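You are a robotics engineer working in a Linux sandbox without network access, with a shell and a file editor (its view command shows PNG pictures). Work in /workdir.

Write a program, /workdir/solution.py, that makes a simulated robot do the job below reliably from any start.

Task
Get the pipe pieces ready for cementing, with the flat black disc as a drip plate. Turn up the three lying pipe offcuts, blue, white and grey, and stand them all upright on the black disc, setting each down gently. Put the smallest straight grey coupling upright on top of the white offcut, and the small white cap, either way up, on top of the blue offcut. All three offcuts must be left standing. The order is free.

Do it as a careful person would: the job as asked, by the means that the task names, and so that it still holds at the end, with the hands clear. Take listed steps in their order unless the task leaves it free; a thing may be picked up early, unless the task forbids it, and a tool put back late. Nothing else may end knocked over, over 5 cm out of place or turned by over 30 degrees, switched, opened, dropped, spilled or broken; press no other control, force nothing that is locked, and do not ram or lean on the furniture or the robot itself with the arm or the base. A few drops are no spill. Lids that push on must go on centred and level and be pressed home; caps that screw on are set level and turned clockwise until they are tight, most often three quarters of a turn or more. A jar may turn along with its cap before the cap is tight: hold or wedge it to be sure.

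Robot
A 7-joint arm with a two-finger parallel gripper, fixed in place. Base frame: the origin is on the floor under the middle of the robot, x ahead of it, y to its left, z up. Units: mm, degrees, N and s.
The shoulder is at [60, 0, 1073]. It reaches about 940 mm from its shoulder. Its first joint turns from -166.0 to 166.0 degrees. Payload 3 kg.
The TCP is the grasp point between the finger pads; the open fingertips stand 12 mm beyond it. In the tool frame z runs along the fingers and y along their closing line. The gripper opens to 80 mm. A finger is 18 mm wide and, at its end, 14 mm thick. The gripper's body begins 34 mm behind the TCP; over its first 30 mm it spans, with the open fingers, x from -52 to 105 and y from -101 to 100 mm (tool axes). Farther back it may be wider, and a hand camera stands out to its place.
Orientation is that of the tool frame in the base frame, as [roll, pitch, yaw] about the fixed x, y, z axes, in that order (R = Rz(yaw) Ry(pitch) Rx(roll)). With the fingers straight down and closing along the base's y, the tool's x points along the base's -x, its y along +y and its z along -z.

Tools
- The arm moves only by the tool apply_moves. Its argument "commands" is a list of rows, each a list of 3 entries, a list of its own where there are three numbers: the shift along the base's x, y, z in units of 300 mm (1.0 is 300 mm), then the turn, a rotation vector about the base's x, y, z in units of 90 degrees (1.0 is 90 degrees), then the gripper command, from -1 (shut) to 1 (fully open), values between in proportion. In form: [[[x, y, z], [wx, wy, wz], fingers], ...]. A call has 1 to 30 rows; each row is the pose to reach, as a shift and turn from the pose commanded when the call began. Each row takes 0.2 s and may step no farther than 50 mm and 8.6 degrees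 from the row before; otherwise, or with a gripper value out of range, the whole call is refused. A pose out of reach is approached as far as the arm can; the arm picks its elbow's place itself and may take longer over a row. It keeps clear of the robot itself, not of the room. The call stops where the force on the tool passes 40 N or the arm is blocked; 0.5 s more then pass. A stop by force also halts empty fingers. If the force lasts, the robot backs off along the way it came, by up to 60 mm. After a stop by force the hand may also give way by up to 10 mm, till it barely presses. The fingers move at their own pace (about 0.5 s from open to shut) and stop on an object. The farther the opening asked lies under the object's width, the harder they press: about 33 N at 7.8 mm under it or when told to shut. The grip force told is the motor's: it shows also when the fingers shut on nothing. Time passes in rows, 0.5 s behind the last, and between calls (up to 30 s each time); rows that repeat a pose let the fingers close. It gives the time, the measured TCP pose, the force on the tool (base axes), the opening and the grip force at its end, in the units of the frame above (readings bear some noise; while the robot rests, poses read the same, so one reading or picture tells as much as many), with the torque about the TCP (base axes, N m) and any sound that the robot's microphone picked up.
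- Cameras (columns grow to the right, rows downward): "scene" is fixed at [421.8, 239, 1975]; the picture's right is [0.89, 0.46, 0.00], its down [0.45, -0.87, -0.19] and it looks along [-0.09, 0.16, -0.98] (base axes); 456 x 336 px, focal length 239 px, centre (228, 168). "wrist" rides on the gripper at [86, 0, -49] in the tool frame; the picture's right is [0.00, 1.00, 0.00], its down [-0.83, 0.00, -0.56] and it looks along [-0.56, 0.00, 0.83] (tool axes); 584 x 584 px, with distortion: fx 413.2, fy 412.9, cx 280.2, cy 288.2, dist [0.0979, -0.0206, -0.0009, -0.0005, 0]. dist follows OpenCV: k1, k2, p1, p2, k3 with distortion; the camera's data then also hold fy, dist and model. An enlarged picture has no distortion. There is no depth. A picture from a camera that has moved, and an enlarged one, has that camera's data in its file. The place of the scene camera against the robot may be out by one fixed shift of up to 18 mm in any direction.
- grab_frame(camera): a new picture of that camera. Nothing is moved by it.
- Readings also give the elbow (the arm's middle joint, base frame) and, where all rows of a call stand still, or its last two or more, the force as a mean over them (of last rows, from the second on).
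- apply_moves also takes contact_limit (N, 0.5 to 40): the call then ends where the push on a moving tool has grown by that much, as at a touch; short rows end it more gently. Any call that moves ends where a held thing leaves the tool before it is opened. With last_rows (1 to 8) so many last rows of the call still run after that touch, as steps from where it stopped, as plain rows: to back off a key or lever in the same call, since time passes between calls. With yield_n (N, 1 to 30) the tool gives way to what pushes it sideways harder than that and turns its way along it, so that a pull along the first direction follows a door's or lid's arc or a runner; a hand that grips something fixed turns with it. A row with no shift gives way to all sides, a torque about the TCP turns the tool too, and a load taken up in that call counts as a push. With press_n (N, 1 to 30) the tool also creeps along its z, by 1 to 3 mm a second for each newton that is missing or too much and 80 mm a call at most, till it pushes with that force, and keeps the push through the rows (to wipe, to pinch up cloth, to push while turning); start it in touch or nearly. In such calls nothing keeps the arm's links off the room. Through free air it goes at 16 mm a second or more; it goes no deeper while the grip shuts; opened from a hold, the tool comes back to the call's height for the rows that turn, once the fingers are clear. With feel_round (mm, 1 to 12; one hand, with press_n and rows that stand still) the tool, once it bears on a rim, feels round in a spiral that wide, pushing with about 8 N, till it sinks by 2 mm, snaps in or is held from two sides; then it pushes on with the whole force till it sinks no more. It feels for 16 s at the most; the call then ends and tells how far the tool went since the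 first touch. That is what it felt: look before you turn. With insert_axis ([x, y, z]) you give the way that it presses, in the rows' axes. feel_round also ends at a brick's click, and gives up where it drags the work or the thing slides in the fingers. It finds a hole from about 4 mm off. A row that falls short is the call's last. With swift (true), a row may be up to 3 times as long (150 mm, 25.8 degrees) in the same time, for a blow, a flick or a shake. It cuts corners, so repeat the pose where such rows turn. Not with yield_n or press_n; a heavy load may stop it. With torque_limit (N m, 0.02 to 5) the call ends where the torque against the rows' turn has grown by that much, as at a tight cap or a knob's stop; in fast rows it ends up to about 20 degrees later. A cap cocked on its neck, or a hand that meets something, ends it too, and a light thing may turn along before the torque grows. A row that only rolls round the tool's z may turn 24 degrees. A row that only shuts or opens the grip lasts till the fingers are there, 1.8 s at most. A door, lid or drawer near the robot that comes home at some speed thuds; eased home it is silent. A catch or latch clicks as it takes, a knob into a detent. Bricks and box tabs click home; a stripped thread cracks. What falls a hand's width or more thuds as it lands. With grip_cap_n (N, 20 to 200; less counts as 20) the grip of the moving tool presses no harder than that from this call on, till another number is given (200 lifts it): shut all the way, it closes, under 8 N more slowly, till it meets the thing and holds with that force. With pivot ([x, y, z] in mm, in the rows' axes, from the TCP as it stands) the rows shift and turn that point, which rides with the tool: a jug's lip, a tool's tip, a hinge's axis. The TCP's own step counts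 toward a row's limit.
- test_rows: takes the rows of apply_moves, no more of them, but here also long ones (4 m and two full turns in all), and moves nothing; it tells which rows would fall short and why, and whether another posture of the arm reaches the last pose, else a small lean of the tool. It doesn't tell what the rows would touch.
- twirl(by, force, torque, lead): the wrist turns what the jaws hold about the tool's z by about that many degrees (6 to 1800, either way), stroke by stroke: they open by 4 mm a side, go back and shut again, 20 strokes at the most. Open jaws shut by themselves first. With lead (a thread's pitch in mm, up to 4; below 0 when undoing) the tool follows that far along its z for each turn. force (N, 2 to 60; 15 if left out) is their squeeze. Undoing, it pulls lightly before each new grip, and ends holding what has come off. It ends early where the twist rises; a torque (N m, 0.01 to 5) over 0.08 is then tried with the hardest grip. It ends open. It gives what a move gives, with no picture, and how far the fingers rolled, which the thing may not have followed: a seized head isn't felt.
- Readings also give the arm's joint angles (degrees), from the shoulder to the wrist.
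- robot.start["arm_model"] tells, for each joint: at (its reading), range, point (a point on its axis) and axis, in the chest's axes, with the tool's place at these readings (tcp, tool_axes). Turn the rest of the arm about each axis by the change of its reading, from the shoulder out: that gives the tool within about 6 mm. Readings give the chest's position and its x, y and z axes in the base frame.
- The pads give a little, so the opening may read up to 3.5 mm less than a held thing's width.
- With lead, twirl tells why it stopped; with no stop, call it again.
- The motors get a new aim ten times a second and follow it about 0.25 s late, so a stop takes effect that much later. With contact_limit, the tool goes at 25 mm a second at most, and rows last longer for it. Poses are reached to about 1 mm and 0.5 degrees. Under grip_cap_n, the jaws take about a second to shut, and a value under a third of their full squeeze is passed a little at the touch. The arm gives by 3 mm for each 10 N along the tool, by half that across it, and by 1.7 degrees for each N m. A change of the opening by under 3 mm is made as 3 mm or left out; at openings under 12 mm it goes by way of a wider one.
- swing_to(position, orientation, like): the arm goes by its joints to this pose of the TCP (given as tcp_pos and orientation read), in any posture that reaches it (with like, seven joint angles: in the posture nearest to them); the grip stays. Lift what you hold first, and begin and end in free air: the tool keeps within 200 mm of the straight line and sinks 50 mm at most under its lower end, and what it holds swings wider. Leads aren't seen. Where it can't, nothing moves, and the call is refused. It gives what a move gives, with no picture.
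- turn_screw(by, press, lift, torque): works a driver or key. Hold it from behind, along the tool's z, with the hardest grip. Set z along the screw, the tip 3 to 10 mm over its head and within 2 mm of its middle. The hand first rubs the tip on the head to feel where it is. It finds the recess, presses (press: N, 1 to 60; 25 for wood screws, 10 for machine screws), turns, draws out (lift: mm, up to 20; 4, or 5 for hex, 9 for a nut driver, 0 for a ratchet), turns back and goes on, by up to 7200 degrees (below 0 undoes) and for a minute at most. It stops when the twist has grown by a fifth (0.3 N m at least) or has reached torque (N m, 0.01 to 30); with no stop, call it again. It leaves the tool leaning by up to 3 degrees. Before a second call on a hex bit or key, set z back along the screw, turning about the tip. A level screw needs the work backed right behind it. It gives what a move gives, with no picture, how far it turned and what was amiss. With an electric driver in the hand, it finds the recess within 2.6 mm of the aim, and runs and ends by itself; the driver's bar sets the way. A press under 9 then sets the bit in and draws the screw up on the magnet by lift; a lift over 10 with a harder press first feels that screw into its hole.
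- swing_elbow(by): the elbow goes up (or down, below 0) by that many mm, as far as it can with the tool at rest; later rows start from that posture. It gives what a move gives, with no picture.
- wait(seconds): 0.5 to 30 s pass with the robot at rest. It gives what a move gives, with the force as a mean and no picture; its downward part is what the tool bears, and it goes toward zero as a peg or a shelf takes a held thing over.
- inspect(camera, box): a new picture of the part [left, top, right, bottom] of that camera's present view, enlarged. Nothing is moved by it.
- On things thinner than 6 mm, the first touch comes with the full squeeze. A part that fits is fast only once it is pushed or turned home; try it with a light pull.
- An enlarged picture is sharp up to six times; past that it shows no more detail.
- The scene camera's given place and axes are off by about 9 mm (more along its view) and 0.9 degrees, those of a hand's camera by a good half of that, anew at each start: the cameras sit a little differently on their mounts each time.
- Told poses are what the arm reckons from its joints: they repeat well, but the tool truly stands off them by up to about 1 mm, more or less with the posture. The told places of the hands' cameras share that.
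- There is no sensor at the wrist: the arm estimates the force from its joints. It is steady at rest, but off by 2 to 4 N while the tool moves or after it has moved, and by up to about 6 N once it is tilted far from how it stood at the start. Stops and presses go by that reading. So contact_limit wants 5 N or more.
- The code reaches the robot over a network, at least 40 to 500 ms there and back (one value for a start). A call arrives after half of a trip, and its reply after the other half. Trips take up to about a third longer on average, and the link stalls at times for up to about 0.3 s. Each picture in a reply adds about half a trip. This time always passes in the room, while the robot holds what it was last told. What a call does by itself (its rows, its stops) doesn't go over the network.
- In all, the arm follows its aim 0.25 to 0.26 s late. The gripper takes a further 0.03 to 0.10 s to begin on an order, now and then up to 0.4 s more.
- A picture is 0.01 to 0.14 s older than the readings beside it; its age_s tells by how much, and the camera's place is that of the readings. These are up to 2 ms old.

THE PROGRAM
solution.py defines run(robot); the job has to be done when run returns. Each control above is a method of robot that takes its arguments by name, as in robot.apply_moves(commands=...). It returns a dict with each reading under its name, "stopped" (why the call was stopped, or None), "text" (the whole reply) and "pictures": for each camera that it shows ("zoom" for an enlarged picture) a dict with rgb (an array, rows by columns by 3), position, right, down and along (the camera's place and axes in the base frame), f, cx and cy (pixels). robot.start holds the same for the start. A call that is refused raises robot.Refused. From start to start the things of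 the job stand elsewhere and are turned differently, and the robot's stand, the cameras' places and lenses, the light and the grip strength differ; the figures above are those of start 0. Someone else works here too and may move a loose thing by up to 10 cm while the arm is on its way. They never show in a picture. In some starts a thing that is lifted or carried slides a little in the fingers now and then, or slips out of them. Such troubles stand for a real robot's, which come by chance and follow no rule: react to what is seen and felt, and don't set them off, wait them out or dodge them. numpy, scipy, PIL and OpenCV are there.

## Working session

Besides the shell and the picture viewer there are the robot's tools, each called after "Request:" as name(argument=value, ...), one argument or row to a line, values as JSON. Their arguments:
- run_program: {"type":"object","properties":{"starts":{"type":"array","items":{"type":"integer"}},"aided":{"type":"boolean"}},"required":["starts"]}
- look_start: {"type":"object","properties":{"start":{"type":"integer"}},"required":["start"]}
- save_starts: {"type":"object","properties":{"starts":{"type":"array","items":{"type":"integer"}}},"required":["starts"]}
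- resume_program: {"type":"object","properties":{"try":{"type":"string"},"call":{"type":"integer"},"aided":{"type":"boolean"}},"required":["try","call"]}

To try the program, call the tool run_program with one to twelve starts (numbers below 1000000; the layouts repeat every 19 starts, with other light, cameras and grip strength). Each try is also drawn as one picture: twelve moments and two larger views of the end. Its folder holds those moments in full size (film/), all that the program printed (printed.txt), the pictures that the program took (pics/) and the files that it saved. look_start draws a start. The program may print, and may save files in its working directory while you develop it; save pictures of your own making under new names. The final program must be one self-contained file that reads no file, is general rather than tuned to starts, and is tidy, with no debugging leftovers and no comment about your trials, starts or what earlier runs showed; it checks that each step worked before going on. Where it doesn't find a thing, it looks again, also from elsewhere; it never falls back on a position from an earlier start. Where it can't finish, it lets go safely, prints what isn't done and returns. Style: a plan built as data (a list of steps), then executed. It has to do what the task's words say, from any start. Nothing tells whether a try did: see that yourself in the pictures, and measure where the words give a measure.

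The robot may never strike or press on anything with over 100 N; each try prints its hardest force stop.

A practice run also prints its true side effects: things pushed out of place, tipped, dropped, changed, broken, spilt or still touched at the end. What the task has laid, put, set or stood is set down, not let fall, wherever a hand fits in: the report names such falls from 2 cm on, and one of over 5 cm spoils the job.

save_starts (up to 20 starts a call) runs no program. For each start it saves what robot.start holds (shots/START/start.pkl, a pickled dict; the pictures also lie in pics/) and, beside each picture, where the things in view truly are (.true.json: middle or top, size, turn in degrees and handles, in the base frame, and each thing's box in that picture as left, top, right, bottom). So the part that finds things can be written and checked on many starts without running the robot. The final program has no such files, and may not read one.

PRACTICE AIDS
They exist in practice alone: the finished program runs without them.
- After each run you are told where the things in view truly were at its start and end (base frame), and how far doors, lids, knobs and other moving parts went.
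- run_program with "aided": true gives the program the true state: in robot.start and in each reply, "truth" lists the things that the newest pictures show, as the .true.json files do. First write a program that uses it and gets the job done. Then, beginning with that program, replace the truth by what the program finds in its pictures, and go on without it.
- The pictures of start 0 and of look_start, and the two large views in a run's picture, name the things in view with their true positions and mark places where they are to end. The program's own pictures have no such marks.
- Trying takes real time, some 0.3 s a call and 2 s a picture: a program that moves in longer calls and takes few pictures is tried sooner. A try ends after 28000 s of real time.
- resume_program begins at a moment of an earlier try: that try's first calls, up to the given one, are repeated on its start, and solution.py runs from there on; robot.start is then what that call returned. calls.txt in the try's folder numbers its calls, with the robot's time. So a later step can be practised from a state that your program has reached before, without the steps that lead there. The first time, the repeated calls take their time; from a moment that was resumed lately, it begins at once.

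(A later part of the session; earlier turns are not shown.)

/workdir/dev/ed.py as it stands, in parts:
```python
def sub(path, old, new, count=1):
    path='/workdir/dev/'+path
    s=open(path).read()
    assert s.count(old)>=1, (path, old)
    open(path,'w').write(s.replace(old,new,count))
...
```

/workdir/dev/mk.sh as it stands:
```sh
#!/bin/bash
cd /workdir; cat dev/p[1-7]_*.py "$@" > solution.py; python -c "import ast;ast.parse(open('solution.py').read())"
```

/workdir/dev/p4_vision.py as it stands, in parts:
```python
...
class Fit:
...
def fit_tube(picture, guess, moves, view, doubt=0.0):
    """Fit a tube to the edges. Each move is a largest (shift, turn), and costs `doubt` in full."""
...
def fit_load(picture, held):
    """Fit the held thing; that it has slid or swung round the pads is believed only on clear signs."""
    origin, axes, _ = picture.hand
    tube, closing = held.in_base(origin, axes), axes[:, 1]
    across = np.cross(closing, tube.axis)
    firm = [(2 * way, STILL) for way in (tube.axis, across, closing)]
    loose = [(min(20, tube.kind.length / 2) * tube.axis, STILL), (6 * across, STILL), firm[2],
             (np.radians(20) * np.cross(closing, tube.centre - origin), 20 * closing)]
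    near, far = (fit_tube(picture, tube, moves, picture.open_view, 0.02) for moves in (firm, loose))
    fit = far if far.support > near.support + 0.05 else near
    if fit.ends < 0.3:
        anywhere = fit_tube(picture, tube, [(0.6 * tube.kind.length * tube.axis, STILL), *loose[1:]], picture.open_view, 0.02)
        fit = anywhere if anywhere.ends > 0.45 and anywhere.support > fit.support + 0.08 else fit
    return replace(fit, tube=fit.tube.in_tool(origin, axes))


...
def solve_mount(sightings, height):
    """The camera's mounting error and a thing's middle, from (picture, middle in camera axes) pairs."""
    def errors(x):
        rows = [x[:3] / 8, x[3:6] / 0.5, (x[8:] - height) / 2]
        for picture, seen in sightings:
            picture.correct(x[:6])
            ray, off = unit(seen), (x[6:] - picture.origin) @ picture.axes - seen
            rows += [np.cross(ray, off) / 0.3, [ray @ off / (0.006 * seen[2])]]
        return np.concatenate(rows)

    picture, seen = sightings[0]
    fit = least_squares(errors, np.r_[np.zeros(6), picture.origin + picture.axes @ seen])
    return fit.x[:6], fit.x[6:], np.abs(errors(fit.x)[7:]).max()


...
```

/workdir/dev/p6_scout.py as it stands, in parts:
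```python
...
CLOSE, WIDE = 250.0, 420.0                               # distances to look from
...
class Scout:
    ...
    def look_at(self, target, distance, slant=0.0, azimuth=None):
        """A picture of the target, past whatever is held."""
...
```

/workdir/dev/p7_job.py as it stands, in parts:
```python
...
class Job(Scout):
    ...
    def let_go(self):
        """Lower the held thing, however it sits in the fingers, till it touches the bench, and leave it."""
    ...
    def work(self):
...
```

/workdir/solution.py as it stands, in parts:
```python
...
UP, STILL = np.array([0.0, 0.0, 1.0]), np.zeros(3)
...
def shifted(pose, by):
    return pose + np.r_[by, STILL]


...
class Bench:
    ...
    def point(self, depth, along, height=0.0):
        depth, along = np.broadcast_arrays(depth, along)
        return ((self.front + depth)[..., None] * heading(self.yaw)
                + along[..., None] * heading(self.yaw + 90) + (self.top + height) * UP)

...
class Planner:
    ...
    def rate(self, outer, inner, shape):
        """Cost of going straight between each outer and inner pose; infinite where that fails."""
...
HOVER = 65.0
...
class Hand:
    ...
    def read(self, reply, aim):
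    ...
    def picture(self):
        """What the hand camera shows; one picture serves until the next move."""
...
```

```bash
cd /workdir; cat dev/p5_hand.py dev/p6_scout.py
```

```text
# --------------------------------------------------------------------------- moving the hand

class Hand:
    """The robot's hand: where it is, what it holds, and the calls that move it."""

    def __init__(self, robot):
        self.robot = robot
        self.opening = FULL_OPENING
        self.held = None                # in the tool frame
        self.dropped = None             # in the base frame, as it left the fingers
        self.mount = np.zeros(6)
        joints = robot.start["joint angles"]
        self.pose = posed(STILL, joints[0] - joints[6], 0)
        self.read(robot.start, self.pose)

    def read(self, reply, aim):
        self.latest = None
        self.origin = np.array(reply["tcp_pos"], float)
        self.axes = Rotation.from_euler("xyz", reply["orientation"], degrees=True).as_matrix()
        self.width, self.joints = reply["grip_width"], np.array(reply["joint angles"])
        azimuth = nearest_turn(bearing(self.axes[:, 1]) - 90, (self.pose[3] + aim[3]) / 2)
        tilt = np.degrees(np.arctan2(-self.axes[2, 0], -self.axes[2, 2]))
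        self.pose = posed(self.origin, azimuth, tilt, np.degrees(np.arcsin(self.axes[2, 1])))

    @property
    def shape(self):
        return hand_shape(self.opening if self.held is None else self.width, self.held)

    @property
    def load(self):
        """What is held, as a list of tubes in the base frame."""
        return [] if self.held is None else [self.held.in_base(self.origin, self.axes)]

    def rows(self, poses):
        turns = Rotation.from_matrix(tool_axes(poses) @ self.axes.T).as_rotvec(degrees=True)
        for before, turn in zip(turns, turns[1:]):
            if np.linalg.norm(turn - before) > 180:         # past half a turn: keep going the same way
                turn -= 360 * unit(turn)
        fingers = 2 * self.opening / FULL_OPENING - 1
        return [[((pose[:3] - self.origin) / 300).tolist(), (turn / 90).tolist(), fingers]
                for pose, turn in zip(poses, turns)]

    def call(self, control, aim, **arguments):
        """Use a control; tells why it stopped, if it did, and notices a lost load."""
        try:
            reply = control(**arguments)
        except self.robot.Refused as refusal:
            raise Trouble(f"the robot refused a move ({refusal})") from refusal
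        self.read(reply, aim)
        if self.held is not None and self.width < 2 * self.held.kind.radius - 8:
            (self.dropped,), self.held = self.load, None
            raise Knock(f"the {self.dropped.kind.name} is no longer in the fingers")
        return reply["stopped"]

    def send(self, rows, aim, **limits):
        return self.call(self.robot.apply_moves, aim, commands=rows, **limits)

    def raise_elbow(self):
        """Undo the elbow's sideways drift, as the planned arm has it on top."""
        if abs(self.joints[2]) > 30:
            self.call(self.robot.swing_elbow, self.pose, by=300)

    def can_follow(self, path):
        poses = sampled(path, 400.0, 40.0)[1:]
        return len(poses) > 30 or "would fall short" not in self.robot.test_rows(commands=self.rows(poses))

    def follow(self, path, pace=1.0):
        """Go along a path, easing in and out of each leg."""
        pace *= 1.0 if self.held is None else 0.7
        stops = sampled([self.pose, *path[1:]], 800 * pace, 100.0)
        for a, b in zip(stops, stops[1:]):
            steps = stretch(a, b, 36 * pace, 6.5 * pace)
            if steps < 0.02 and len(stops) > 2:
                continue
            count = int(steps) + 3
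            speed = np.minimum(np.minimum(np.arange(count), np.arange(count)[::-1]) + 1, 3)
            parts = np.cumsum(speed) / speed.sum()
            stopped = self.send(self.rows(a + np.outer(parts, b - a)), b)
            if stopped:
                raise Knock(f"the arm was stopped ({stopped})")
            if stretch(self.pose, b, 6.0, 3.0) > 1:
                raise Trouble("the arm fell short of a pose")
            if steps > 4:
                self.raise_elbow()

    def settle_at(self, pose):
        """A short, slow move, repeated till the pose is met closely."""
        for _ in range(2):
            if stretch(self.pose, pose, 1.0, 0.8) < 1:
                break
            self.follow([self.pose, pose], 0.5)

    def feel_toward(self, pose, limit, step):
        """Go straight to the pose, but stop at a touch; tells whether there was one."""
        count = min(int(stretch(self.pose, pose, step, 1.0)) + 1, 30)
        poses = np.linspace(self.pose, pose, count + 1)[1:]
        return bool(self.send(self.rows(poses), pose, contact_limit=limit))

    def set_fingers(self, opening):
        if opening != self.opening:
            self.opening = opening
            self.send([[[0, 0, 0], [0, 0, 0], 2 * opening / FULL_OPENING - 1]] * 2, self.pose)

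    def picture(self):
        """What the hand camera shows; one picture serves until the next move."""
        if self.latest is None:
            self.call(self.robot.wait, self.pose, seconds=0.5)
            data = self.robot.grab_frame(camera="wrist")["pictures"]["wrist"]
            self.latest = Picture(data, (self.origin, self.axes, self.width))
        self.latest.correct(self.mount)
        return self.latest


# --------------------------------------------------------------------------- finding things

CLOSE, WIDE = 250.0, 420.0                               # distances to look from
SURVEY_STOPS = (-420.0, -140.0, 140.0, 420.0)            # along the bench
CALIBRATION_VIEWS = ((260, 0, -60), (150, 34, -60), (150, 0, 50), (150, 34, 150))    # distance, slant, azimuth


class Scout:
    """Takes the hand through the room, and keeps up with what its camera shows there."""

    def __init__(self, robot):
        self.hand = Hand(robot)
        first = [Picture(data) for data in robot.start["pictures"].values()]
        self.room = Room(replace(find_bench(first), doubt=60.0))
        self.planner = Planner(Arm(robot.start), self.room)

    def travel(self, goals):
        """Go to the first of these poses that there is a way to."""
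        hand = self.hand
        for goal in goals[self.planner.gap(goals, hand.shape) > 0][:8]:
            for path in itertools.islice(self.planner.routes(hand.pose, goal, hand.shape), 4):
                if hand.can_follow(path):
                    hand.follow(path)
                    return goal
        raise Unreachable("found no clear way")

    def look_at(self, target, distance, slant=0.0, azimuth=None):
        """A picture of the target, past whatever is held."""
        hand = self.hand
        shape, sides = (hand_shape(FULL_OPENING), (0.0,)) if hand.held is None else (hand.shape, (-0.38, 0.38))
        azimuth = hand.pose[3] if azimuth is None else azimuth
        self.travel(self.planner.viewpoints(target, distance, slant, azimuth, shape, sides))
        if hand.held is None:
            hand.set_fingers(FULL_OPENING)
        return hand.picture()

    def look_closely(self, tube, azimuth=None):
        if tube.upright and tube.kind != DISC:
            return self.look_at(tube.top, CLOSE, 22.0, azimuth)
        return self.look_at(tube.centre, CLOSE + tube.kind.radius, 0.0, azimuth)

    def another_azimuth(self, target):
        choices = self.planner.azimuths(target)[4:-4]
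        return self.planner.random.choice(choices[np.abs(choices - self.hand.pose[3]) > 60])

    def survey(self):
        """Map the bench, the tray and the things, and measure how the hand camera is mounted."""
        room = self.room
        pictures = [self.look_at(room.bench.point(250.0, along), WIDE) for along in SURVEY_STOPS]
        room.warmth = np.median([np.median(picture.tones[..., 1][picture.open_view > 0]) for picture in pictures])
        self.map_furniture(pictures, 25.0)
        room.tubes = assign(candidates(pictures, (CAP, WHITE), room))
        self.find(CAP)
        self.calibrate(room.tubes[CAP])
        for picture in pictures:
            picture.correct(self.hand.mount)
        self.map_furniture(pictures, 0.0)
        room.tubes = assign(candidates(pictures, KINDS, room, [room.tubes[CAP]])) | {CAP: room.tubes[CAP]}
        if COUPLING in room.tubes and room.tubes[COUPLING].upright:
            room.tubes[COUPLING] = replace(room.tubes[COUPLING], way=1)
        room.elbows = find_elbows(pictures, room)
        room.tubes = {kind: tube for kind, tube in room.tubes.items() if not any(map(tube.overlaps, room.elbows))}
        places = room.bench.along(np.array([room.tray.centre] + [tube.centre for tube in room.tubes.values()]))
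        room.span = places.min(), places.max()

    def map_furniture(self, pictures, doubt):
        room = self.room
        room.bench = replace(find_bench(pictures, room.bench), doubt=doubt + 10)
        tray = find_tray(pictures, room)
        if tray is None:
            raise Trouble("the tray was not found")
        room.tray = replace(tray, doubt=doubt / 2)

    def calibrate(self, tube):
        """Find the camera's mounting error from how one thing seems to shift between views."""
        ahead, height, sightings = bearing(tube.centre - self.planner.arm.shoulder), tube.centre[2], []
        for distance, slant, turn in CALIBRATION_VIEWS:
            picture = self.look_at(tube.centre, distance, slant, ahead + turn)
            fit = fit_tube(picture, tube, [(18 * way, STILL) for way in np.eye(3)], picture.open_view)
            sightings.append((picture, (fit.tube.centre - picture.origin) @ picture.axes))
            mount, centre, misfit = solve_mount(sightings, height)
            if not fit.good or misfit > 4:
                raise Trouble("the views for the camera's calibration disagree")
            self.hand.mount, tube = mount, replace(tube, centre=centre)
        self.room.note(replace(tube, centre=np.r_[centre[:2], height]))

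    def certain_tubes(self):
        room = self.room
        tubes = [tube for kind, tube in room.tubes.items() if kind not in room.doubtful | {DISC}]
        return tubes + room.elbows + self.hand.load

    def view_of(self, picture, tube):
        """The part of the picture in which nothing known stands before this thing."""
        def distance(other):
            return np.linalg.norm(other.centre - picture.origin)

        view = picture.view_past([other for other in self.certain_tubes() if other.kind != tube.kind
                                  and (tube.kind == DISC or distance(other) < distance(tube))])
        for wall in self.room.tray.walls_between(picture.origin, tube.centre):
            picture.cover(view, wall)
        return view

    def sight(self, picture, tube, reach, strict=False):
        """Whether the thing is within `reach` of this place, where it is then noted; None if out of view."""
        view = self.view_of(picture, tube)
        fit = refit(picture, tube, reach, view)
        if not fit.shows(0.35):
            return None
        if ((fit.clear if strict else fit.good) and has_its_colour(picture, fit.tube, view, self.room.warmth)
                and not any(fit.tube.overlaps(arm) for arm in self.room.elbows)):
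            self.room.note(fit.tube)
            return True
        return False

    def views_for(self, kind):
        """Pictures of where the thing was last, of its surroundings, and then of the whole bench."""
        room, last = self.room, self.room.tubes.get(kind)
        looks = []
        if last is not None:
            looks += [lambda: self.look_closely(last),
                      lambda: self.look_closely(last, self.another_azimuth(last.centre)),
                      lambda: self.look_at(last.centre, WIDE, 0.0, self.another_azimuth(last.centre))]
        places = room.bench.point(np.array([[130.0], [380.0]]), np.arange(-600.0, 501, 220)).reshape(-1, 3)
        near = self.hand.origin if last is None else last.centre
        looks += [partial(self.look_at, place, 0.8 * WIDE) for place in sorted(places, key=partial(apart, near))]
        for look in looks:
            try:
                yield look()
            except Unreachable:
                continue

    def find(self, kind):
        """Get a close look at the thing, searching ever wider if it is not where it was."""
        room, last, rejected = self.room, self.room.tubes.get(kind), []
        room.doubtful.add(kind)
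        for picture in self.views_for(kind):
            for other in TOP_DOWN:
                if other in room.doubtful and other in room.tubes:
                    self.sight(picture, room.tubes[other], 20 if other == kind else 6, strict=True)
            if kind not in room.doubtful:
                return
            fits = candidates([picture], room.doubtful, room, self.certain_tubes())
            tube = assign([fit for fit in fits if fit.tube.kind != kind
                           or not any(fit.tube.overlaps(other) for other in rejected)]).get(kind)
            if tube is not None:
                if last is not None and last.upright and tube.upright and abs(last.centre[2] - tube.centre[2]) < 8:
                    tube = replace(tube, way=last.way)      # shifted, not fallen
                room.tubes[kind] = tube
                for _ in range(2):
                    if self.sight(self.look_closely(tube, self.another_azimuth(tube.centre)), tube, 20, strict=True):
                        return
                rejected.append(tube)
        raise Missing(f"the {kind.name} was not found")

    def approach(self, kind, goals):
        """Go to one of the poses beside the thing, and make sure that it is still there."""
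        hand, room = self.hand, self.room
        opening, before = hand.opening, room.tubes[kind]
        goal = self.travel(goals)
        if self.sight(hand.picture(), before, 8) is False:
            self.find(kind)
            if np.linalg.norm(room.tubes[kind].centre - before.centre) > 5 or abs(room.tubes[kind].axis @ before.axis) < 0.99:
                raise Trouble(f"the {kind.name} has moved")
            hand.set_fingers(opening)
            self.travel(goal[None])
        return goal

    def read_way_up(self, kind):
        """Tell a fallen coupling's ends apart by its print, if that shows from some side."""
        room, marks = self.room, np.zeros(2)
        ahead = bearing(room.tubes[kind].centre - self.planner.arm.shoulder)
        for turn in (45.0, -70.0, 160.0, -10.0, 105.0):
            with suppress(Unreachable):
                picture = self.look_at(room.tubes[kind].centre, 150.0, 44.0, ahead + turn)
                if self.sight(picture, room.tubes[kind], 4):
                    tube = room.tubes[kind]
                    marks = np.maximum(marks, print_marks(picture, tube, self.view_of(picture, tube)))
            if abs(marks[0] - marks[1]) > 0.2:
                break
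        if abs(marks[0] - marks[1]) > 0.08:
            room.tubes[kind] = replace(room.tubes[kind], way=1 if marks[0] > marks[1] else -1)
        elif room.tubes[kind].upright:                      # its print cannot be lying underneath
            room.tubes[kind] = replace(room.tubes[kind], way=1)
```

```bash
cd /workdir; cat dev/p7_job.py; cat dev/spy.py; cat dev/ed.py
```

```text
# --------------------------------------------------------------------------- doing the job

MOST_MISHAPS = 12                                        # for any one thing
ELBOW_ROOM = 140.0                                       # things this close may bar the way to another

# Leans for taking a thing, in groups; the most wished first.
TO_TURN_UP = (42, 46, 38, 52, 58), (-60,)
ONTO_DISC = (35, 45, 20), (-35,)
OUT_OF_TRAY = (-15, 8, 0), (-30, -38), (16, 25, 35)
ONTO_OFFCUT = (-38, -30, -45), (-15, 8, 0), (16, 25, 35)
TO_LAY_DOWN = ((46, -58, 39),)
TO_SHIFT_STANDING = ((8, 0, 16, -15, -25, 25, -35, 35, -45),)
TO_SHIFT_LYING = ((90, 75, 60, -75),)


class Job(Scout):
    """Works through a plan, always from what the room is seen to be like."""

    def __init__(self, robot, plan):
        super().__init__(robot)
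        self.plan = plan
        self.mishaps = Counter()
        self.failed_picks = []

    # ---- choosing how to take a thing and where to put it

    def places_on_base(self, step):
        """Where the thing's middle may go, and a cost for each place; the cheapest first."""
        base, rise = self.room.tubes[step.base], UP * step.thing.length / 2
        if step.base != DISC:
            return (base.top + rise)[None], np.zeros(1)
        ahead = bearing(base.centre - self.planner.arm.shoulder)
        wished = {other.thing: base.top + other.spot[0] * heading(ahead) + other.spot[1] * heading(ahead + 90)
                  for other in self.plan if other.base == DISC and not self.is_done(other)}
        feet = np.vstack([wished.pop(step.thing)] + [base.top + out * heading(ahead + np.arange(0.0, 360, 600 / out))
                                                     for out in (15, 30, 48)])
        free = self.free_around(feet + 12 * UP, step.thing, DISC)
        cost = np.linalg.norm(feet - feet[0], axis=1) / 12 + np.maximum(48 - free, 0) / 2
        for spot in wished.values():
            cost += np.maximum(64 - np.linalg.norm(feet - spot, axis=1), 0) / 4
        best = ranked(np.where(free > 30, cost, np.inf))
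        return feet[best] + rise, cost[best]

    def places_on_bench(self, tube, upright):
        """Free places on the bench near the thing, to put it down and take it anew."""
        room = self.room
        feet = room.bench.point(np.arange(110.0, 340, 45)[:, None], np.arange(*room.span, 40)).reshape(-1, 3)
        free = self.free_around(feet + 3 * UP, tube.kind) - (0 if upright else tube.kind.length / 2)
        reach = np.linalg.norm((feet - self.planner.arm.shoulder)[:, :2], axis=1)
        cost = (np.linalg.norm((feet - tube.centre)[:, :2], axis=1) / 200 + np.abs(reach - 600) / 200
                + np.maximum(120 - free, 0) / 15)
        best = ranked(np.where(free > 45, cost, np.inf))[:12]
        return feet[best] + UP * (tube.kind.length / 2 if upright else tube.kind.radius * FLAT), cost[best]

    def free_around(self, points, *ignored):
        """Distance from the points to the tray and to the other things."""
        free = [tube.distance(points) for kind, tube in self.room.tubes.items() if kind not in ignored]
        return np.min(free + [self.room.tray.beyond(points, TRAY_OUTSIDE)], axis=0)

    def ways_to_place(self, held, places, upright, slack=0.0):
        """(middle, azimuth) pairs for setting the held thing down, the best first."""
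        places, shape = list(zip(*places)), hand_shape(release_opening(held.kind)) - (0, 0, 0, slack)
        for first in range(0, len(places), 8):
            centres, azimuths, costs = map(np.array, zip(*[
                (centre, azimuth, cost) for centre, cost in places[first:first + 8]
                for azimuth in self.planner.azimuths(centre)]))
            poses = place_poses(held, centres, azimuths, upright)
            costs = costs + self.planner.rate(standoff(poses), poses, shape)
            if np.isfinite(costs).any():
                return [(centres[i], azimuths[i]) for i in ranked(costs)]
        return []

    def ways_to_pick(self, tube, grip):
        """Poses for taking the thing in this grip, the best first; those that failed twice are left out."""
        poses = pick_poses(tube, grip, self.planner.azimuths(tube.centre, 7.5))
        if not len(poses):
            return poses
        failures = np.array([sum(stretch(pose, failed, 15, 15) < 1 for failed in self.failed_picks) for pose in poses])
        cost = self.planner.rate(shifted(poses, HOVER * UP), poses, hand_shape(grip.opening))
        cost += np.where(failures < 2, failures, np.inf) + np.abs(poses[:, 3] - self.hand.pose[3]) / 1000
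        return poses[ranked(cost)]

    def choose_grip(self, kind, step=None):
        """A grip and poses that take the thing to its base or, failing that, aside; None if there are none."""
        room, tube = self.room, self.room.tubes[kind]
        options = []                                        # leans, places and whether it ends upright
        if tube.upright and tube.way < 0:
            options.append((TO_LAY_DOWN, self.places_on_bench(tube, False), False))
        elif step is not None and self.is_ready(step.base):
            leans = (TO_TURN_UP if not tube.upright else ONTO_DISC if step.base == DISC
                     else OUT_OF_TRAY if room.tray.holds(tube.centre) else ONTO_OFFCUT)
            options.append((leans, self.places_on_base(step), True))
        options.append((TO_SHIFT_STANDING if tube.upright else TO_SHIFT_LYING,
                        self.places_on_bench(tube, tube.upright), tube.upright))
        for leans, places, upright in options:
            for grip in (grip for group in leans for grip in grips(kind, group)):
                poses = self.ways_to_pick(tube, grip)
                with room.without(kind):
                    if len(poses) and self.ways_to_place(as_held(tube, grip, poses[0, :3], tool_axes(poses[0])),
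                                                         places, upright):
                        return grip, poses
        return None

    def rakes(self, tube, on_top):
        """(cost, poses to begin in, stroke) for each way to draw the thing along the ground."""
        room, planner, shape = self.room, self.planner, hand_shape(FULL_OPENING)
        pulls = room.tray.yaw + np.arange(0.0, 360, 5) if tube.upright else bearing(tube.axis) + np.arange(0.0, 360, 90)
        for pull, length in itertools.product(pulls, (26.0, 42.0, 60.0)):
            stroke = length * heading(pull)
            swept = tube.skin() + np.linspace(STILL, stroke, 8)[1:, None]
            with room.without(DISC):
                if room.distances(swept[swept[..., 2] > tube.centre[2]]).min() < 1.5:
                    continue
            poses = rake_poses(tube, pull, planner.azimuths(tube.centre).mean(), on_top)
            poses = poses[planner.gap(poses, shape[::9]) > 0]
            if len(poses):
                cost = planner.rate(shifted(poses, HOVER * UP), poses, shape) + planner.rate(shifted(poses, stroke), poses, shape)
                if np.isfinite(cost).any():
                    yield cost.min() + length / 20, poses[ranked(cost)], stroke

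    def choose_rake(self, tube):
        """Poses to begin in, a stroke, and whether the finger goes on top, as it does for want of room behind."""
        (leans,) = TO_SHIFT_STANDING if tube.upright else TO_SHIFT_LYING
        roomy = list(grips(tube.kind, leans))[:len(leans)]
        for on_top in (False, True) if tube.upright else (False,):
            with self.room.without(tube.kind):
                for _, poses, stroke in sorted(self.rakes(tube, on_top), key=lambda option: option[0]):
                    drawn = replace(tube, centre=tube.centre + stroke)
                    if on_top or any(len(self.ways_to_pick(drawn, grip)) for grip in roomy):
                        return poses, stroke + 3 * unit(stroke), on_top
        raise Trouble(f"found no way to take the {tube.kind.name}")

    # ---- picking and placing

    def take(self, kind, step=None, spared=()):
        """Pick the thing up. If there is no way to it, put aside what bars it, or else draw it clear."""
        room = self.room
        for _ in range(5):
            laden = any(room.stands_on(other, kind) for other in TOP_DOWN)
            choice = None if laden else self.choose_grip(kind, step)
            if choice is not None:
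                return self.pick(kind, *choice)
            gaps = {other: apart(tube.centre, room.tubes[kind].centre) for other, tube in room.tubes.items()
                    if other in TOP_DOWN and other not in (kind, DISC, *spared)}
            near = [other for other in sorted(gaps, key=gaps.get) if gaps[other] < ELBOW_ROOM]
            with room.without(*near):
                barred = near and self.choose_grip(kind)
            if barred:
                spared += (near[0],)
                self.find(near[0])
                self.take(near[0], None, spared + (kind,))
                self.put_aside()
            else:
                self.rake(kind)
            self.find(kind)
        raise Trouble(f"the {kind.name} is still out of the fingers' reach")

    def rake(self, kind):
        """Draw the thing with one finger to where it can be taken."""
        hand, room = self.hand, self.room
        poses, stroke, on_top = self.choose_rake(room.tubes[kind])
        hand.set_fingers(FULL_OPENING)
        pose = shifted(self.approach(kind, shifted(poses, HOVER * UP)), -HOVER * UP)
        if hand.feel_toward(shifted(pose, 5 * on_top * UP), 6, 2.5):
            raise Knock(f"the hand met something over the {kind.name}")
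        if on_top:
            hand.feel_toward(shifted(pose, -6 * UP), 5, 0.6)
            pose = shifted(hand.pose, -1.0 * UP)
        if hand.feel_toward(shifted(pose, stroke), 9, 2.5):
            raise Knock(f"the {kind.name} met something as it was drawn")
        room.tubes[kind] = replace(room.tubes[kind], centre=room.tubes[kind].centre + stroke)
        back = shifted(hand.pose, 4 * UP if on_top else -2 * unit(stroke))
        hand.follow([hand.pose, back, shifted(back, HOVER * UP)], 0.5)

    def pick(self, kind, grip, poses):
        hand, room = self.hand, self.room
        self.failed_picks.append(poses[0])
        hand.set_fingers(grip.opening)
        hover = self.approach(kind, shifted(poses, HOVER * UP))
        tube = room.tubes[kind]
        poses = pick_poses(tube, grip, hover[3] + np.array([-20.0, 0.0, 20.0]))
        pose = poses[np.abs(poses[:, 3] - hover[3]).argmin()]
        hand.settle_at(shifted(pose, 0.7 * HOVER * UP))
        if not hand.feel_toward(pose, 10, 5.0):
            hand.settle_at(pose)
        elif hand.pose[2] < pose[2] + 8:                    # the fingertips are on the ground already
            hand.settle_at(shifted(hand.pose, 2 * UP))
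        else:
            raise Knock(f"the fingers met something over the {kind.name}")
        held = as_held(tube, grip, hand.origin, hand.axes)
        hand.set_fingers(0.0)
        if abs(hand.width - 2 * kind.radius) > 4.2:
            hand.set_fingers(grip.opening)
            raise Knock(f"the fingers did not close on the {kind.name}")
        hand.held = held
        del room.tubes[kind]
        self.failed_picks.pop()
        hand.follow([hand.pose, shifted(pose, 25 * UP)], 0.6)

    def measure_load(self):
        fit = fit_load(self.hand.picture(), self.hand.held)
        if fit.support > 0.4:
            self.hand.held = replace(fit.tube, centre=np.clip(fit.tube.centre, (-np.inf, -2, -np.inf), (np.inf, 2, np.inf)))

    def set_down(self, places, upright, base=None):
        """Carry the held thing to one of the places, lower it till it touches, and let go."""
        hand, room, kind = self.hand, self.room, self.hand.held.kind
        self.measure_load()
        ways = self.ways_to_place(hand.held, places, upright) or self.ways_to_place(hand.held, places, upright, 2.5)
        if not ways:
            raise Unreachable(f"found no place for the {kind.name}")
        goals = standoff(place_poses(hand.held, *map(np.array, zip(*ways)), upright))
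        if base is None:
            goal, shift = self.travel(goals), STILL
        else:
            before = room.tubes[base]
            goal = self.approach(base, goals)
            shift = room.tubes[base].centre - before.centre
        centre, azimuth = ways[np.abs(goals - goal).sum(1).argmin()]
        centre = centre + shift
        for height in (13.0, 6.0):
            self.measure_load()
            (pose,) = place_poses(hand.held, [centre], [azimuth], upright)
            if self.planner.gap(pose[None], hand_shape(release_opening(kind)))[0] < -3.5:
                raise Trouble(f"the {kind.name} has slid too far in the fingers")
            hand.settle_at(shifted(pose, height * UP))
        if not hand.feel_toward(shifted(pose, -10 * UP), 5, 0.8):
            hand.follow([hand.pose, shifted(pose, 25 * UP)], 0.5)
            raise Knock(f"the {kind.name} met nothing to stand on")
        placed = Tube(kind, centre, UP if upright else heading(bearing(hand.load[0].axis)), hand.held.way)
        room.tubes[kind], hand.held = placed, None
        room.doubtful.add(kind)
        hand.set_fingers(release_opening(kind))
        hand.follow([hand.pose, standoff(hand.pose)], 0.5)
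        if self.sight(hand.picture(), placed, 5, strict=True):
            room.note(placed)

    def put_aside(self):
        """Set the held thing on the bench: standing if it is held about upright, else lying."""
        (tube,) = self.hand.load
        steep = abs(tube.axis[2]) > (0.3 if tube.kind.length < 50 else 0.7) and tube.way >= 0
        for upright in (steep, not steep):
            with suppress(Unreachable):
                return self.set_down(self.places_on_bench(tube, upright), upright)
        self.let_go()
        raise Knock(f"the {tube.kind.name} had to be put down askew")

    def let_go(self):
        """Lower the held thing, however it sits in the fingers, till it touches the bench, and leave it."""
        hand = self.hand
        (tube,) = hand.load
        centres, _ = self.places_on_bench(tube, False)
        with suppress(Unreachable):
            self.travel(posed(centres + hand.origin - tube.centre + 90 * UP, *hand.pose[3:]))
        while hand.pose[2] > self.room.bench.top and not hand.feel_toward(shifted(hand.pose, -40 * UP), 6, 2.0):
            pass
        (hand.dropped,), hand.held = hand.load, None
        hand.set_fingers(release_opening(tube.kind))
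        hand.follow([hand.pose, standoff(hand.pose)], 0.5)

    # ---- working through the plan

    def is_done(self, step):
        return (self.room.stands_on(step.thing, step.base) and self.is_ready(step.base)
                and (not step.thing.marked or self.room.tubes[step.thing].way > 0))

    def is_ready(self, base):
        return all(self.is_done(step) for step in self.plan if step.thing == base)

    def next_step(self):
        """The first step that is open and can be tried; one that keeps failing lets the others go first."""
        steps = [step for step in self.plan if not self.is_done(step) and self.is_ready(step.base)
                 and self.mishaps[step.thing] < MOST_MISHAPS]
        return min(steps, key=lambda step: self.mishaps[step.thing] // 3, default=None)

    def do(self, step):
        hand, room = self.hand, self.room
        if step.base not in room.tubes:
            self.find(step.base)
        if hand.held is None:
            self.find(step.thing)
            if step.thing.marked and room.tubes[step.thing].way == 0:
                self.read_way_up(step.thing)
            if self.is_done(step):
                return
            self.take(step.thing, step)
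        if self.is_ready(step.base) and hand.held.way >= 0:
            with suppress(Unreachable):
                return self.set_down(self.places_on_base(step), True, step.base)
        self.mishaps[step.thing] += 1
        self.put_aside()

    def recover(self, trouble):
        """After a mishap: back away, and doubt whatever may have been knocked."""
        hand, room = self.hand, self.room
        if hand.dropped is not None:
            room.tubes[hand.dropped.kind] = room.landed(hand.dropped)
            room.doubtful.add(hand.dropped.kind)
            hand.dropped = None
        if isinstance(trouble, Knock):
            room.doubtful |= {kind for kind, tube in room.tubes.items()
                              if kind in TOP_DOWN and apart(tube.centre, hand.origin) < 150}
        if self.planner.gap(hand.pose[None], hand.shape)[0] < 20:
            ways_out = [[hand.pose, away] for away in (shifted(hand.pose, 50 * UP), standoff(hand.pose))]
            with suppress(Trouble):
                hand.follow(max(ways_out, key=lambda path: self.planner.gap(sampled(path)[1:], hand.shape).min()), 0.5)

    def attempt(self, subject, action, *arguments):
        """Run one piece of work; a mishap is told, counted against its subject and recovered from."""
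        try:
            action(*arguments)
            return True
        except Trouble as trouble:
            print(f"Trying again: {trouble}.")
            self.mishaps[subject] += trouble.weight
            self.recover(trouble)
            return False

    def work(self):
        hand, room = self.hand, self.room
        if not any(self.attempt(None, self.survey) for _ in range(4)):
            return
        reviewed = False
        for _ in range(MOST_MISHAPS * 12):
            step = self.next_step()
            in_doubt = [kind for kind in TOP_DOWN if kind in room.doubtful and self.mishaps[kind] < MOST_MISHAPS
                        and (step is None or kind != step.thing)]
            if in_doubt:
                self.attempt(in_doubt[0], self.find, in_doubt[0])
            elif hand.held is not None and (step is None or step.thing != hand.held.kind):
                self.attempt(hand.held.kind, self.put_aside)
            elif step is not None:
                self.attempt(step.thing, self.do, step)
                reviewed = False
            elif not reviewed:
                room.doubtful |= set(TOP_DOWN)
                reviewed = True
            else:
                return


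def run(robot):
    job = Job(robot, PLAN)
    try:
        job.work()
    finally:
        if job.hand.held is not None:
            with suppress(Trouble):
                job.let_go()
    for step in PLAN:
        if not job.is_done(step) or step.thing in job.room.doubtful:
            print(f"Not done: the {step.thing.name} is not seen standing on the {step.base.name}.")


# ---- development hook: logs only, the job never sees the truth
import pickle, time, traceback
_NAMES={(32,100):WHITE,(32,80):GREY,(32,130):BLUE,(34,16):CAP,(28,39):COUPLING,(33,46):MIDDLE_COUPLING,(40,56):LARGE_COUPLING,(150,6):DISC}
CALLS=open('moves.txt','w',buffering=1)
def say(*a): print(*a,file=CALLS)
def pk(t): return (t.kind.name,t.centre,t.axis)
class Spy:
    def __init__(s,robot): s.r=robot; s.start=robot.start; s.Refused=robot.Refused; s.truth={}; s.note(robot.start); s.log=[]; s.tag=[]; s.t=0
    def note(s,r):
        for t in r.get('truth',[]):
            k='size' in t and _NAMES.get((int(t['size'][0]),int(t['size'][2])))
            if k:
                o=s.truth.get(k.name); h=getattr(s,'__dict__').get('job') and s.job.hand.held
                if o and np.linalg.norm(np.array(o['centre'])-t['centre'])>4 and not (h and h.kind==k): say('  TRUTH moved',k.name,o['centre'],'->',t['centre'],t['tilt'])
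                s.truth[k.name]=t
            if t['name']=='parts tray':
                o=s.truth.get('tray')
                if o and np.linalg.norm(np.array(o['centre'])-t['centre'])>4: say('  TRUTH moved tray',o['centre'],'->',t['centre'])
                s.truth['tray']=t
    def __getattr__(s,n):
        def f(**k):
            r=getattr(s.r,n)(**k)
            if n=='test_rows':
                if 'would fall short' in r: say('   TEST',r['text'][:300].replace('\n',' '))
                return r
            s.note(r)
            if n=='grab_frame':
                j=s.job; say(f'  PIC {len(s.log)}','/'.join(s.tag))
                s.log.append(dict(data=r['pictures']['wrist'],last=s.last,truth=dict(s.truth),held=j.hand.held and pk(j.hand.held),tag='/'.join(s.tag),mount=j.hand.mount,
                                  room=dict(tubes=[pk(t) for t in j.room.tubes.values()],doubtful=[k.name for k in j.room.doubtful],bench=j.room.bench.__dict__,tray=j.room.tray and j.room.tray.__dict__,warmth=j.room.warmth),sights=[]))
            else:
                s.last={a:r[a] for a in ('tcp_pos','orientation','grip_width','joint angles')}; s.t=r['time_s']
                if n!='wait': say('    ',r['time_s'],len(k['commands']) if 'commands' in k else n,r['tcp_pos'],r['orientation'],r['force'],r['grip_width'],np.round(r['joint angles']).astype(int).tolist(),r['stopped'] or '',[(a,r[a]) for a in r if a not in ('stopped','text','time_s','tcp_pos','orientation','force','ft_torque','grip_width','grip_force','joint angles','elbow',"joints allow a turn about the tool's z of",'chest position','chest axes','truth','pictures','mean force')] or '')
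            return r
        return f
def _tagged(name):
    inner=getattr(Job,name)
    def f(s,*a,**k):
        spy=s.hand.robot; label=name+''.join(' '+x.name for x in a if isinstance(x,Kind))+''.join(' '+x.thing.name for x in a if isinstance(x,Step))
        spy.tag.append(label); say('>',spy.t,'/'.join(spy.tag))
        try:
            r=inner(s,*a,**k)
            if name=='choose_grip': say('  GRIP',r and (r[0],r[1][0].round()))
            if name in ('read_way_up','find') and a[0]==COUPLING: say('  WAY',s.room.tubes[COUPLING].way,s.room.tubes[COUPLING].axis.round(2),{x:spy.truth.get(COUPLING.name,{}).get(x) for x in ('tilt','yaw')})
            if name=='choose_rake': say('  RAKE',r[0][0].round(),r[1].round(),r[2])
            if name=='calibrate': say('  MOUNT',s.hand.mount.round(2))
            if name=='survey': say('  ROOM',s.room.bench,s.room.tray,{k.name:t.centre.round(1).tolist() for k,t in s.room.tubes.items()},len(s.room.elbows),s.room.span,s.room.warmth)
            return r
        except Trouble as e:
            say('  TROUBLE',e); raise
        finally: spy.tag.pop()
    setattr(Job,name,f)
for _n in ('survey','calibrate','find','choose_grip','read_way_up','rake','choose_rake','pick','set_down','put_aside','recover'): _tagged(_n)
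_refit,_fit_load,_solve,_sight,_colour=refit,fit_load,solve_mount,Job.sight,has_its_colour
LAST={}
def refit(*a): LAST['fit']=_refit(*a); LAST['col']=None; return LAST['fit']
def has_its_colour(*a): LAST['col']=bool(_colour(*a)); return LAST['col']
def _err(tube):
    t=SPY.truth.get(tube.kind.name)
    return '' if t is None else f"err {(tube.centre-t['centre']).round(1)} tilt {np.degrees(np.arccos(np.clip(tube.axis[2],-1,1))):.0f}/{t['tilt']}"
def sight(s,picture,tube,reach,strict=False):
    r=_sight(s,picture,tube,reach,strict); f=LAST['fit']; SPY.log[-1]['sights'].append(pk(f.tube))
    say(f"  SIGHT {tube.kind.name} {'strict' if strict else 'loose'} {'YES' if r else 'no' if r is False else 'unseen'} s={f.support:.2f} e={f.ends:.2f} sh={f.share:.2f} col={LAST['col']} shift={(f.tube.centre-tube.centre).round(1)}",_err(f.tube)); return r
Job.sight=sight
def fit_load(picture,held):
    f=_fit_load(picture,held); b=f.tube.in_base(*picture.hand[:2]); SPY.log[-1]['sights'].append(pk(b))
    say(f"  LOAD {held.kind.name} s={f.support:.2f} change={(f.tube.centre-held.centre).round(1)} {np.degrees(np.arccos(min(1,f.tube.axis@held.axis))):.1f}",_err(b)); return f
_marks=print_marks
def print_marks(*a):
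    r=_marks(*a); say('  MARKS',r.round(3)); return r
def solve_mount(*a):
    r=_solve(*a); say('  SOLVE',r[0].round(2),r[1].round(1),round(r[2],2)); return r
_run=run
def run(robot):
    global SPY
    SPY=spy=Spy(robot); init=Job.__init__
    def keep(s,*a): spy.job=s; s.hand=Hand(spy); init(s,*a)
    Job.__init__=keep
    try: _run(spy)
    finally:
        say('END',spy.t); print('robot time',spy.t,'pictures',len(spy.log)); pickle.dump(spy.log,open('log.pkl','wb'))
def sub(path, old, new, count=1):
    path='/workdir/dev/'+path
    s=open(path).read()
    assert s.count(old)>=1, (path, old)
    open(path,'w').write(s.replace(old,new,count))
def between(path, a, b, new):
    path='/workdir/dev/'+path
    s=open(path).read(); i=s.index(a); j=s.index(b,i) if b else len(s)
    open(path,'w').write(s[:i]+new+s[j:])
```

```bash
cd /workdir; ls runs; ls runs/020* | head -20; grep -h "MOUNT" runs/0{19,20}*/*/moves.txt; grep -h "SOLVE" runs/020*/*15*/moves.txt runs/020*/*207*/moves.txt; awk 'length>120{print FILENAME": "FNR": "length}' dev/p[1-7]_*.py
```

```text
002_start12
003_start2
007_start12
008_start12
009_start12
010_start0
010_start1
010_start2
010_start3
011_start1
011_start3
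012_start0
012_start12
012_start2
012_start3
012_start4
012_start5
013_start1
013_start6
013_start7
014_start1
014_start7
014_start8
015_start1
015_start7
016_start1
017_start1
018_start1
018_start7
019_start10
019_start11
019_start2
019_start5
019_start8
019_start9
020_start13
020_start14
020_start15
020_start16
020_start17
020_start18
020_start202
020_start207
020_start209
020_start212
runs/020_start13:
calls.txt
film
film.png
log.pkl
moves.txt
pics
printed.txt
solution.py

runs/020_start14:
calls.txt
film
film.png
log.pkl
moves.txt
pics
printed.txt
solution.py

dev/p4_vision.py: 142: 126
dev/p6_scout.py: 162: 126
dev/p7_job.py: 117: 130
dev/p7_job.py: 203: 124grep: runs/019*/*/moves.txt: No such file or directory
grep: runs/020*/*/moves.txt: No such file or directory
grep: runs/020*/*15*/moves.txt: No such file or directory
grep: runs/020*/*207*/moves.txt: No such file or directory
```

```bash
cd /workdir; grep "MOUNT" runs/0{19,20}*/moves.txt; grep -h -E "SOLVE|TROUBLE|TRUTH" runs/020_start15/moves.txt runs/020_start207/moves.txt
```

```text
runs/019_start10/moves.txt:  MOUNT [-4.34 -2.15  0.9   0.18  0.13  0.03]
runs/019_start11/moves.txt:  MOUNT [-5.34 -4.23  3.96 -0.38 -0.23 -0.05]
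runs/019_start2/moves.txt:  MOUNT [-6.38 -3.65  8.09 -0.18  0.04 -0.04]
runs/019_start5/moves.txt:  MOUNT [-3.590e+00  4.030e+00  1.036e+01 -6.000e-02 -8.000e-02 -1.000e-02]
runs/019_start8/moves.txt:  MOUNT [-6.2   5.74  8.08  0.04 -0.42 -0.01]
runs/019_start9/moves.txt:  MOUNT [5.3  0.39 2.19 0.23 0.27 0.  ]
runs/020_start13/moves.txt:  MOUNT [ 0.68  4.7  -8.33  0.03 -0.15  0.01]
runs/020_start14/moves.txt:  MOUNT [ 0.74 -2.4  -7.05  0.29  0.03 -0.02]
runs/020_start15/moves.txt:  MOUNT [ 0.44  3.53 -3.53  0.09  0.06 -0.01]
runs/020_start16/moves.txt:  MOUNT [-3.71 -4.4   1.53 -0.05 -0.15 -0.02]
runs/020_start17/moves.txt:  MOUNT [ 0.37 -0.94 -0.01  0.1   0.06 -0.01]
runs/020_start18/moves.txt:  MOUNT [ 1.22  5.68 -1.26  0.12  0.31  0.01]
runs/020_start202/moves.txt:  MOUNT [-0.5   5.22  8.47 -0.13  0.09 -0.01]
runs/020_start207/moves.txt:  MOUNT [ 0.6   0.26  8.9  -0.29  0.17 -0.  ]
runs/020_start209/moves.txt:  MOUNT [ 0.61 -0.27  4.34  0.25  0.12  0.  ]
runs/020_start212/moves.txt:  MOUNT [ 0.56 -0.73  1.    0.3   0.17  0.  ]
  SOLVE [ 0.01  0.01 -3.17  0.    0.    0.  ] [ 649.4 -324.8  867.8] 0.08
  TRUTH moved white cap [650.0, -327.0, 868.0] -> [658.0, -380.0, 868.0] 0
  SOLVE [  1.71 -43.18 -24.36  -3.45   2.19   0.38] [ 661.3 -298.1  885.5] 3.0
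  TROUBLE the views for the camera's calibration disagree
  TROUBLE the views for the camera's calibration disagree
  SOLVE [ 0.    0.64 -2.89 -0.01 -0.   -0.  ] [ 657.5 -378.1  867.8] 0.07
  SOLVE [ 0.03  4.19 -2.79 -0.13  0.05 -0.  ] [ 657.6 -382.2  868.1] 0.26
  SOLVE [ 0.31  2.85 -2.86 -0.06  0.05 -0.  ] [ 657.9 -380.6  867.9] 0.98
  SOLVE [ 0.44  3.53 -3.53  0.09  0.06 -0.01] [ 658.1 -380.4  868.2] 1.21
  SOLVE [ 0.04 -0.03  9.35  0.    0.   -0.  ] [587.3 373.5 868.6] 0.22
  TRUTH moved white cap [589.0, 374.0, 868.0] -> [598.0, 348.0, 868.0] 0
  TRUTH moved white cap [598.0, 348.0, 868.0] -> [607.0, 322.0, 868.0] 0
  SOLVE [ 0.57 -8.72  4.27 -1.04 -6.86 -0.04] [570.8 347.  872. ] 4.25
  TROUBLE the views for the camera's calibration disagree
  TROUBLE the views for the camera's calibration disagree
  SOLVE [ 0.06 -0.11  9.65  0.    0.    0.  ] [604.8 321.4 868.6] 0.23
  SOLVE [ 0.35  1.76  8.5  -0.19  0.16  0.  ] [607.7 320.9 869.4] 0.45
  SOLVE [ 0.75  0.77  8.7  -0.15  0.16  0.  ] [606.8 321.9 869.3] 1.03
  SOLVE [ 0.6   0.26  8.9  -0.29  0.17 -0.  ] [606.9 321.7 868.9] 1.08
```

```bash
cd /workdir; cp -r dev/ /tmp/dev_backup_021; cat > /tmp/e.py <<'EOF'
import sys; sys.path.insert(0,'/workdir/dev')
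from ed import *
sub('p4_vision.py','''        anywhere = fit_tube(picture, tube, [(0.6 * tube.kind.length * tube.axis, STILL), *loose[1:]], picture.open_view, 0.02)
''','''        loose[0] = (0.6 * tube.kind.length * tube.axis, STILL)
        anywhere = fit_tube(picture, tube, loose, picture.open_view, 0.02)
''')
sub('p4_vision.py','''    """The camera's mounting error and a thing's middle, from (picture, middle in camera axes) pairs."""''',
'''    """From (picture, middle in camera axes) pairs: the camera's mounting error, the middle, and the misfit."""''')
sub('p4_vision.py','np.abs(errors(fit.x)[7:]).max()','np.abs(errors(fit.x)).max()')
sub('p6_scout.py','''        room = self.room
        pictures = [self.look_at(room.bench.point(250.0, along), WIDE)''','''        room, self.hand.mount = self.room, np.zeros(6)
        pictures = [self.look_at(room.bench.point(250.0, along), WIDE)''')
sub('p6_scout.py','''            if np.linalg.norm(room.tubes[kind].centre - before.centre) > 5 or abs(room.tubes[kind].axis @ before.axis) < 0.99:
''','''            after = room.tubes[kind]
            if np.linalg.norm(after.centre - before.centre) > 5 or abs(after.axis @ before.axis) < 0.99:
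''')
sub('p7_job.py','''                cost = planner.rate(shifted(poses, HOVER * UP), poses, shape) + planner.rate(shifted(poses, stroke), poses, shape)
''','''                cost = sum(planner.rate(shifted(poses, way), poses, shape) for way in (HOVER * UP, stroke))
''')
sub('p7_job.py','''        fit = fit_load(self.hand.picture(), self.hand.held)
        if fit.support > 0.4:
            self.hand.held = replace(fit.tube, centre=np.clip(fit.tube.centre, (-np.inf, -2, -np.inf), (np.inf, 2, np.inf)))
''','''        """See how the held thing sits now; the pads keep it centred along their closing line."""
        fit = fit_load(self.hand.picture(), self.hand.held)
        if fit.support > 0.4:
            leeway = np.array([np.inf, 2.0, np.inf])
            self.hand.held = replace(fit.tube, centre=np.clip(fit.tube.centre, -leeway, leeway))
''')
EOF
python /tmp/e.py; dev/mk.sh; awk 'length>120{print FILENAME": "FNR": "length}' solution.py; grep -n -B3 -A1 "^# -----" solution.py | head -80; python -m pyflakes solution.py 2>&1 | head; python -m pycodestyle --max-line-length=120 solution.py 2>&1 | head
```

```text
18-from scipy.spatial.transform import Rotation
19-
20-
21:# --------------------------------------------------------------------------- the things and the plan
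22-
--
92-    """No clear way was found, and nothing has been moved."""
93-
94-
95:# --------------------------------------------------------------------------- geometry
96-
--
308-        self.doubtful -= {tube.kind} | {base for base in self.tubes if base != DISC and self.stands_on(tube.kind, base)}
309-
310-
311:# --------------------------------------------------------------------------- the robot's own shape
312-
--
398-        return reached, joints, np.stack(links, 1)
399-
400-
401:# --------------------------------------------------------------------------- planning of moves
402-
--
522-        return poses[clear][ranked(cost[clear] + 3 * hidden + self.strain(poses[clear]))]
523-
524-
525:# --------------------------------------------------------------------------- planning of grips
526-
--
613-    return np.concatenate([poses[..., :3] + away, poses[..., 3:]], -1)
614-
615-
616:# --------------------------------------------------------------------------- pictures
617-
--
715-    return Bench(yaws[i], fronts[j], top)
716-
717-
718:# --------------------------------------------------------------------------- fitting models to edges
719-
--
890-    return fit.x[:6], fit.x[6:], np.abs(errors(fit.x)).max()
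891-
892-
893:# --------------------------------------------------------------------------- searching the bench
894-
--
1008-
1009-        best = best_fit(judge, 3)
1010-        return Tray(centre + best[0] * (8, 8, 0) - TRAY_RIM * UP, yaw + 3 * best[0, 2])
1011:# --------------------------------------------------------------------------- moving the hand
1012-
--
1121-        return self.latest
1122-
1123-
1124:# --------------------------------------------------------------------------- finding things
1125-
--
1307-            room.tubes[kind] = replace(room.tubes[kind], way=1)
1308-
1309-
1310:# --------------------------------------------------------------------------- doing the job
1311-
python3.13: No module named pyflakes
python3.13: No module named pycodestyle
```

```bash
cd /workdir; printf '\n\n' >> dev/p4_vision.py; cat > /tmp/e.py <<'EOF'
import sys; sys.path.insert(0,'/workdir/dev')
from ed import *
sub('p7_job.py','''        job.work()
    finally:
        if job.hand.held is not None:
            with suppress(Trouble):
                job.let_go()
''','''        job.work()
    except Exception as error:                              # whatever it was, leave the room safe
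        print(f"Stopped early: {error!r}.")
    if job.hand.held is not None:
        with suppress(Trouble):
            job.let_go()
''')
EOF
python /tmp/e.py; dev/mk.sh; cat > /tmp/unused.py <<'EOF'
import ast,collections,re
src=open('/workdir/solution.py').read(); t=ast.parse(src)
words=collections.Counter(re.findall(r'[A-Za-z_]\w*',src))
defs=set()
for n in ast.walk(t):
    if isinstance(n,(ast.FunctionDef,ast.ClassDef)): defs.add(n.name)
    if isinstance(n,ast.alias): defs.add(n.asname or n.name)
    if isinstance(n,ast.Name) and isinstance(n.ctx,ast.Store): defs.add(n.id)
    if isinstance(n,ast.Attribute) and isinstance(n.ctx,ast.Store): defs.add(n.attr)
print('once only:',[d for d in defs if words[d]<2])
for f in ast.walk(t):
    if isinstance(f,ast.FunctionDef):
        st={n.id for n in ast.walk(f) if isinstance(n,ast.Name) and isinstance(n.ctx,ast.Store)}|{a.arg for a in f.args.args}
        ld={n.id for n in ast.walk(f) if isinstance(n,ast.Name) and isinstance(n.ctx,ast.Load)}
        u=st-ld-{'_','self'}
        if u: print(f.name,u)
EOF
python /tmp/unused.py; tail -22 solution.py; grep -n "print(" solution.py
```

```text
once only: []
            elif step is not None:
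                self.attempt(step.thing, self.do, step)
                reviewed = False
            elif not reviewed:
                room.doubtful |= set(TOP_DOWN)
                reviewed = True
            else:
                return


def run(robot):
    job = Job(robot, PLAN)
    try:
        job.work()
    except Exception as error:                              # whatever it was, leave the room safe
        print(f"Stopped early: {error!r}.")
    if job.hand.held is not None:
        with suppress(Trouble):
            job.let_go()
    for step in PLAN:
        if not job.is_done(step) or step.thing in job.room.doubtful:
            print(f"Not done: the {step.thing.name} is not seen standing on the {step.base.name}.")
1627:            print(f"Trying again: {trouble}.")
1660:        print(f"Stopped early: {error!r}.")
1666:            print(f"Not done: the {step.thing.name} is not seen standing on the {step.base.name}.")
```

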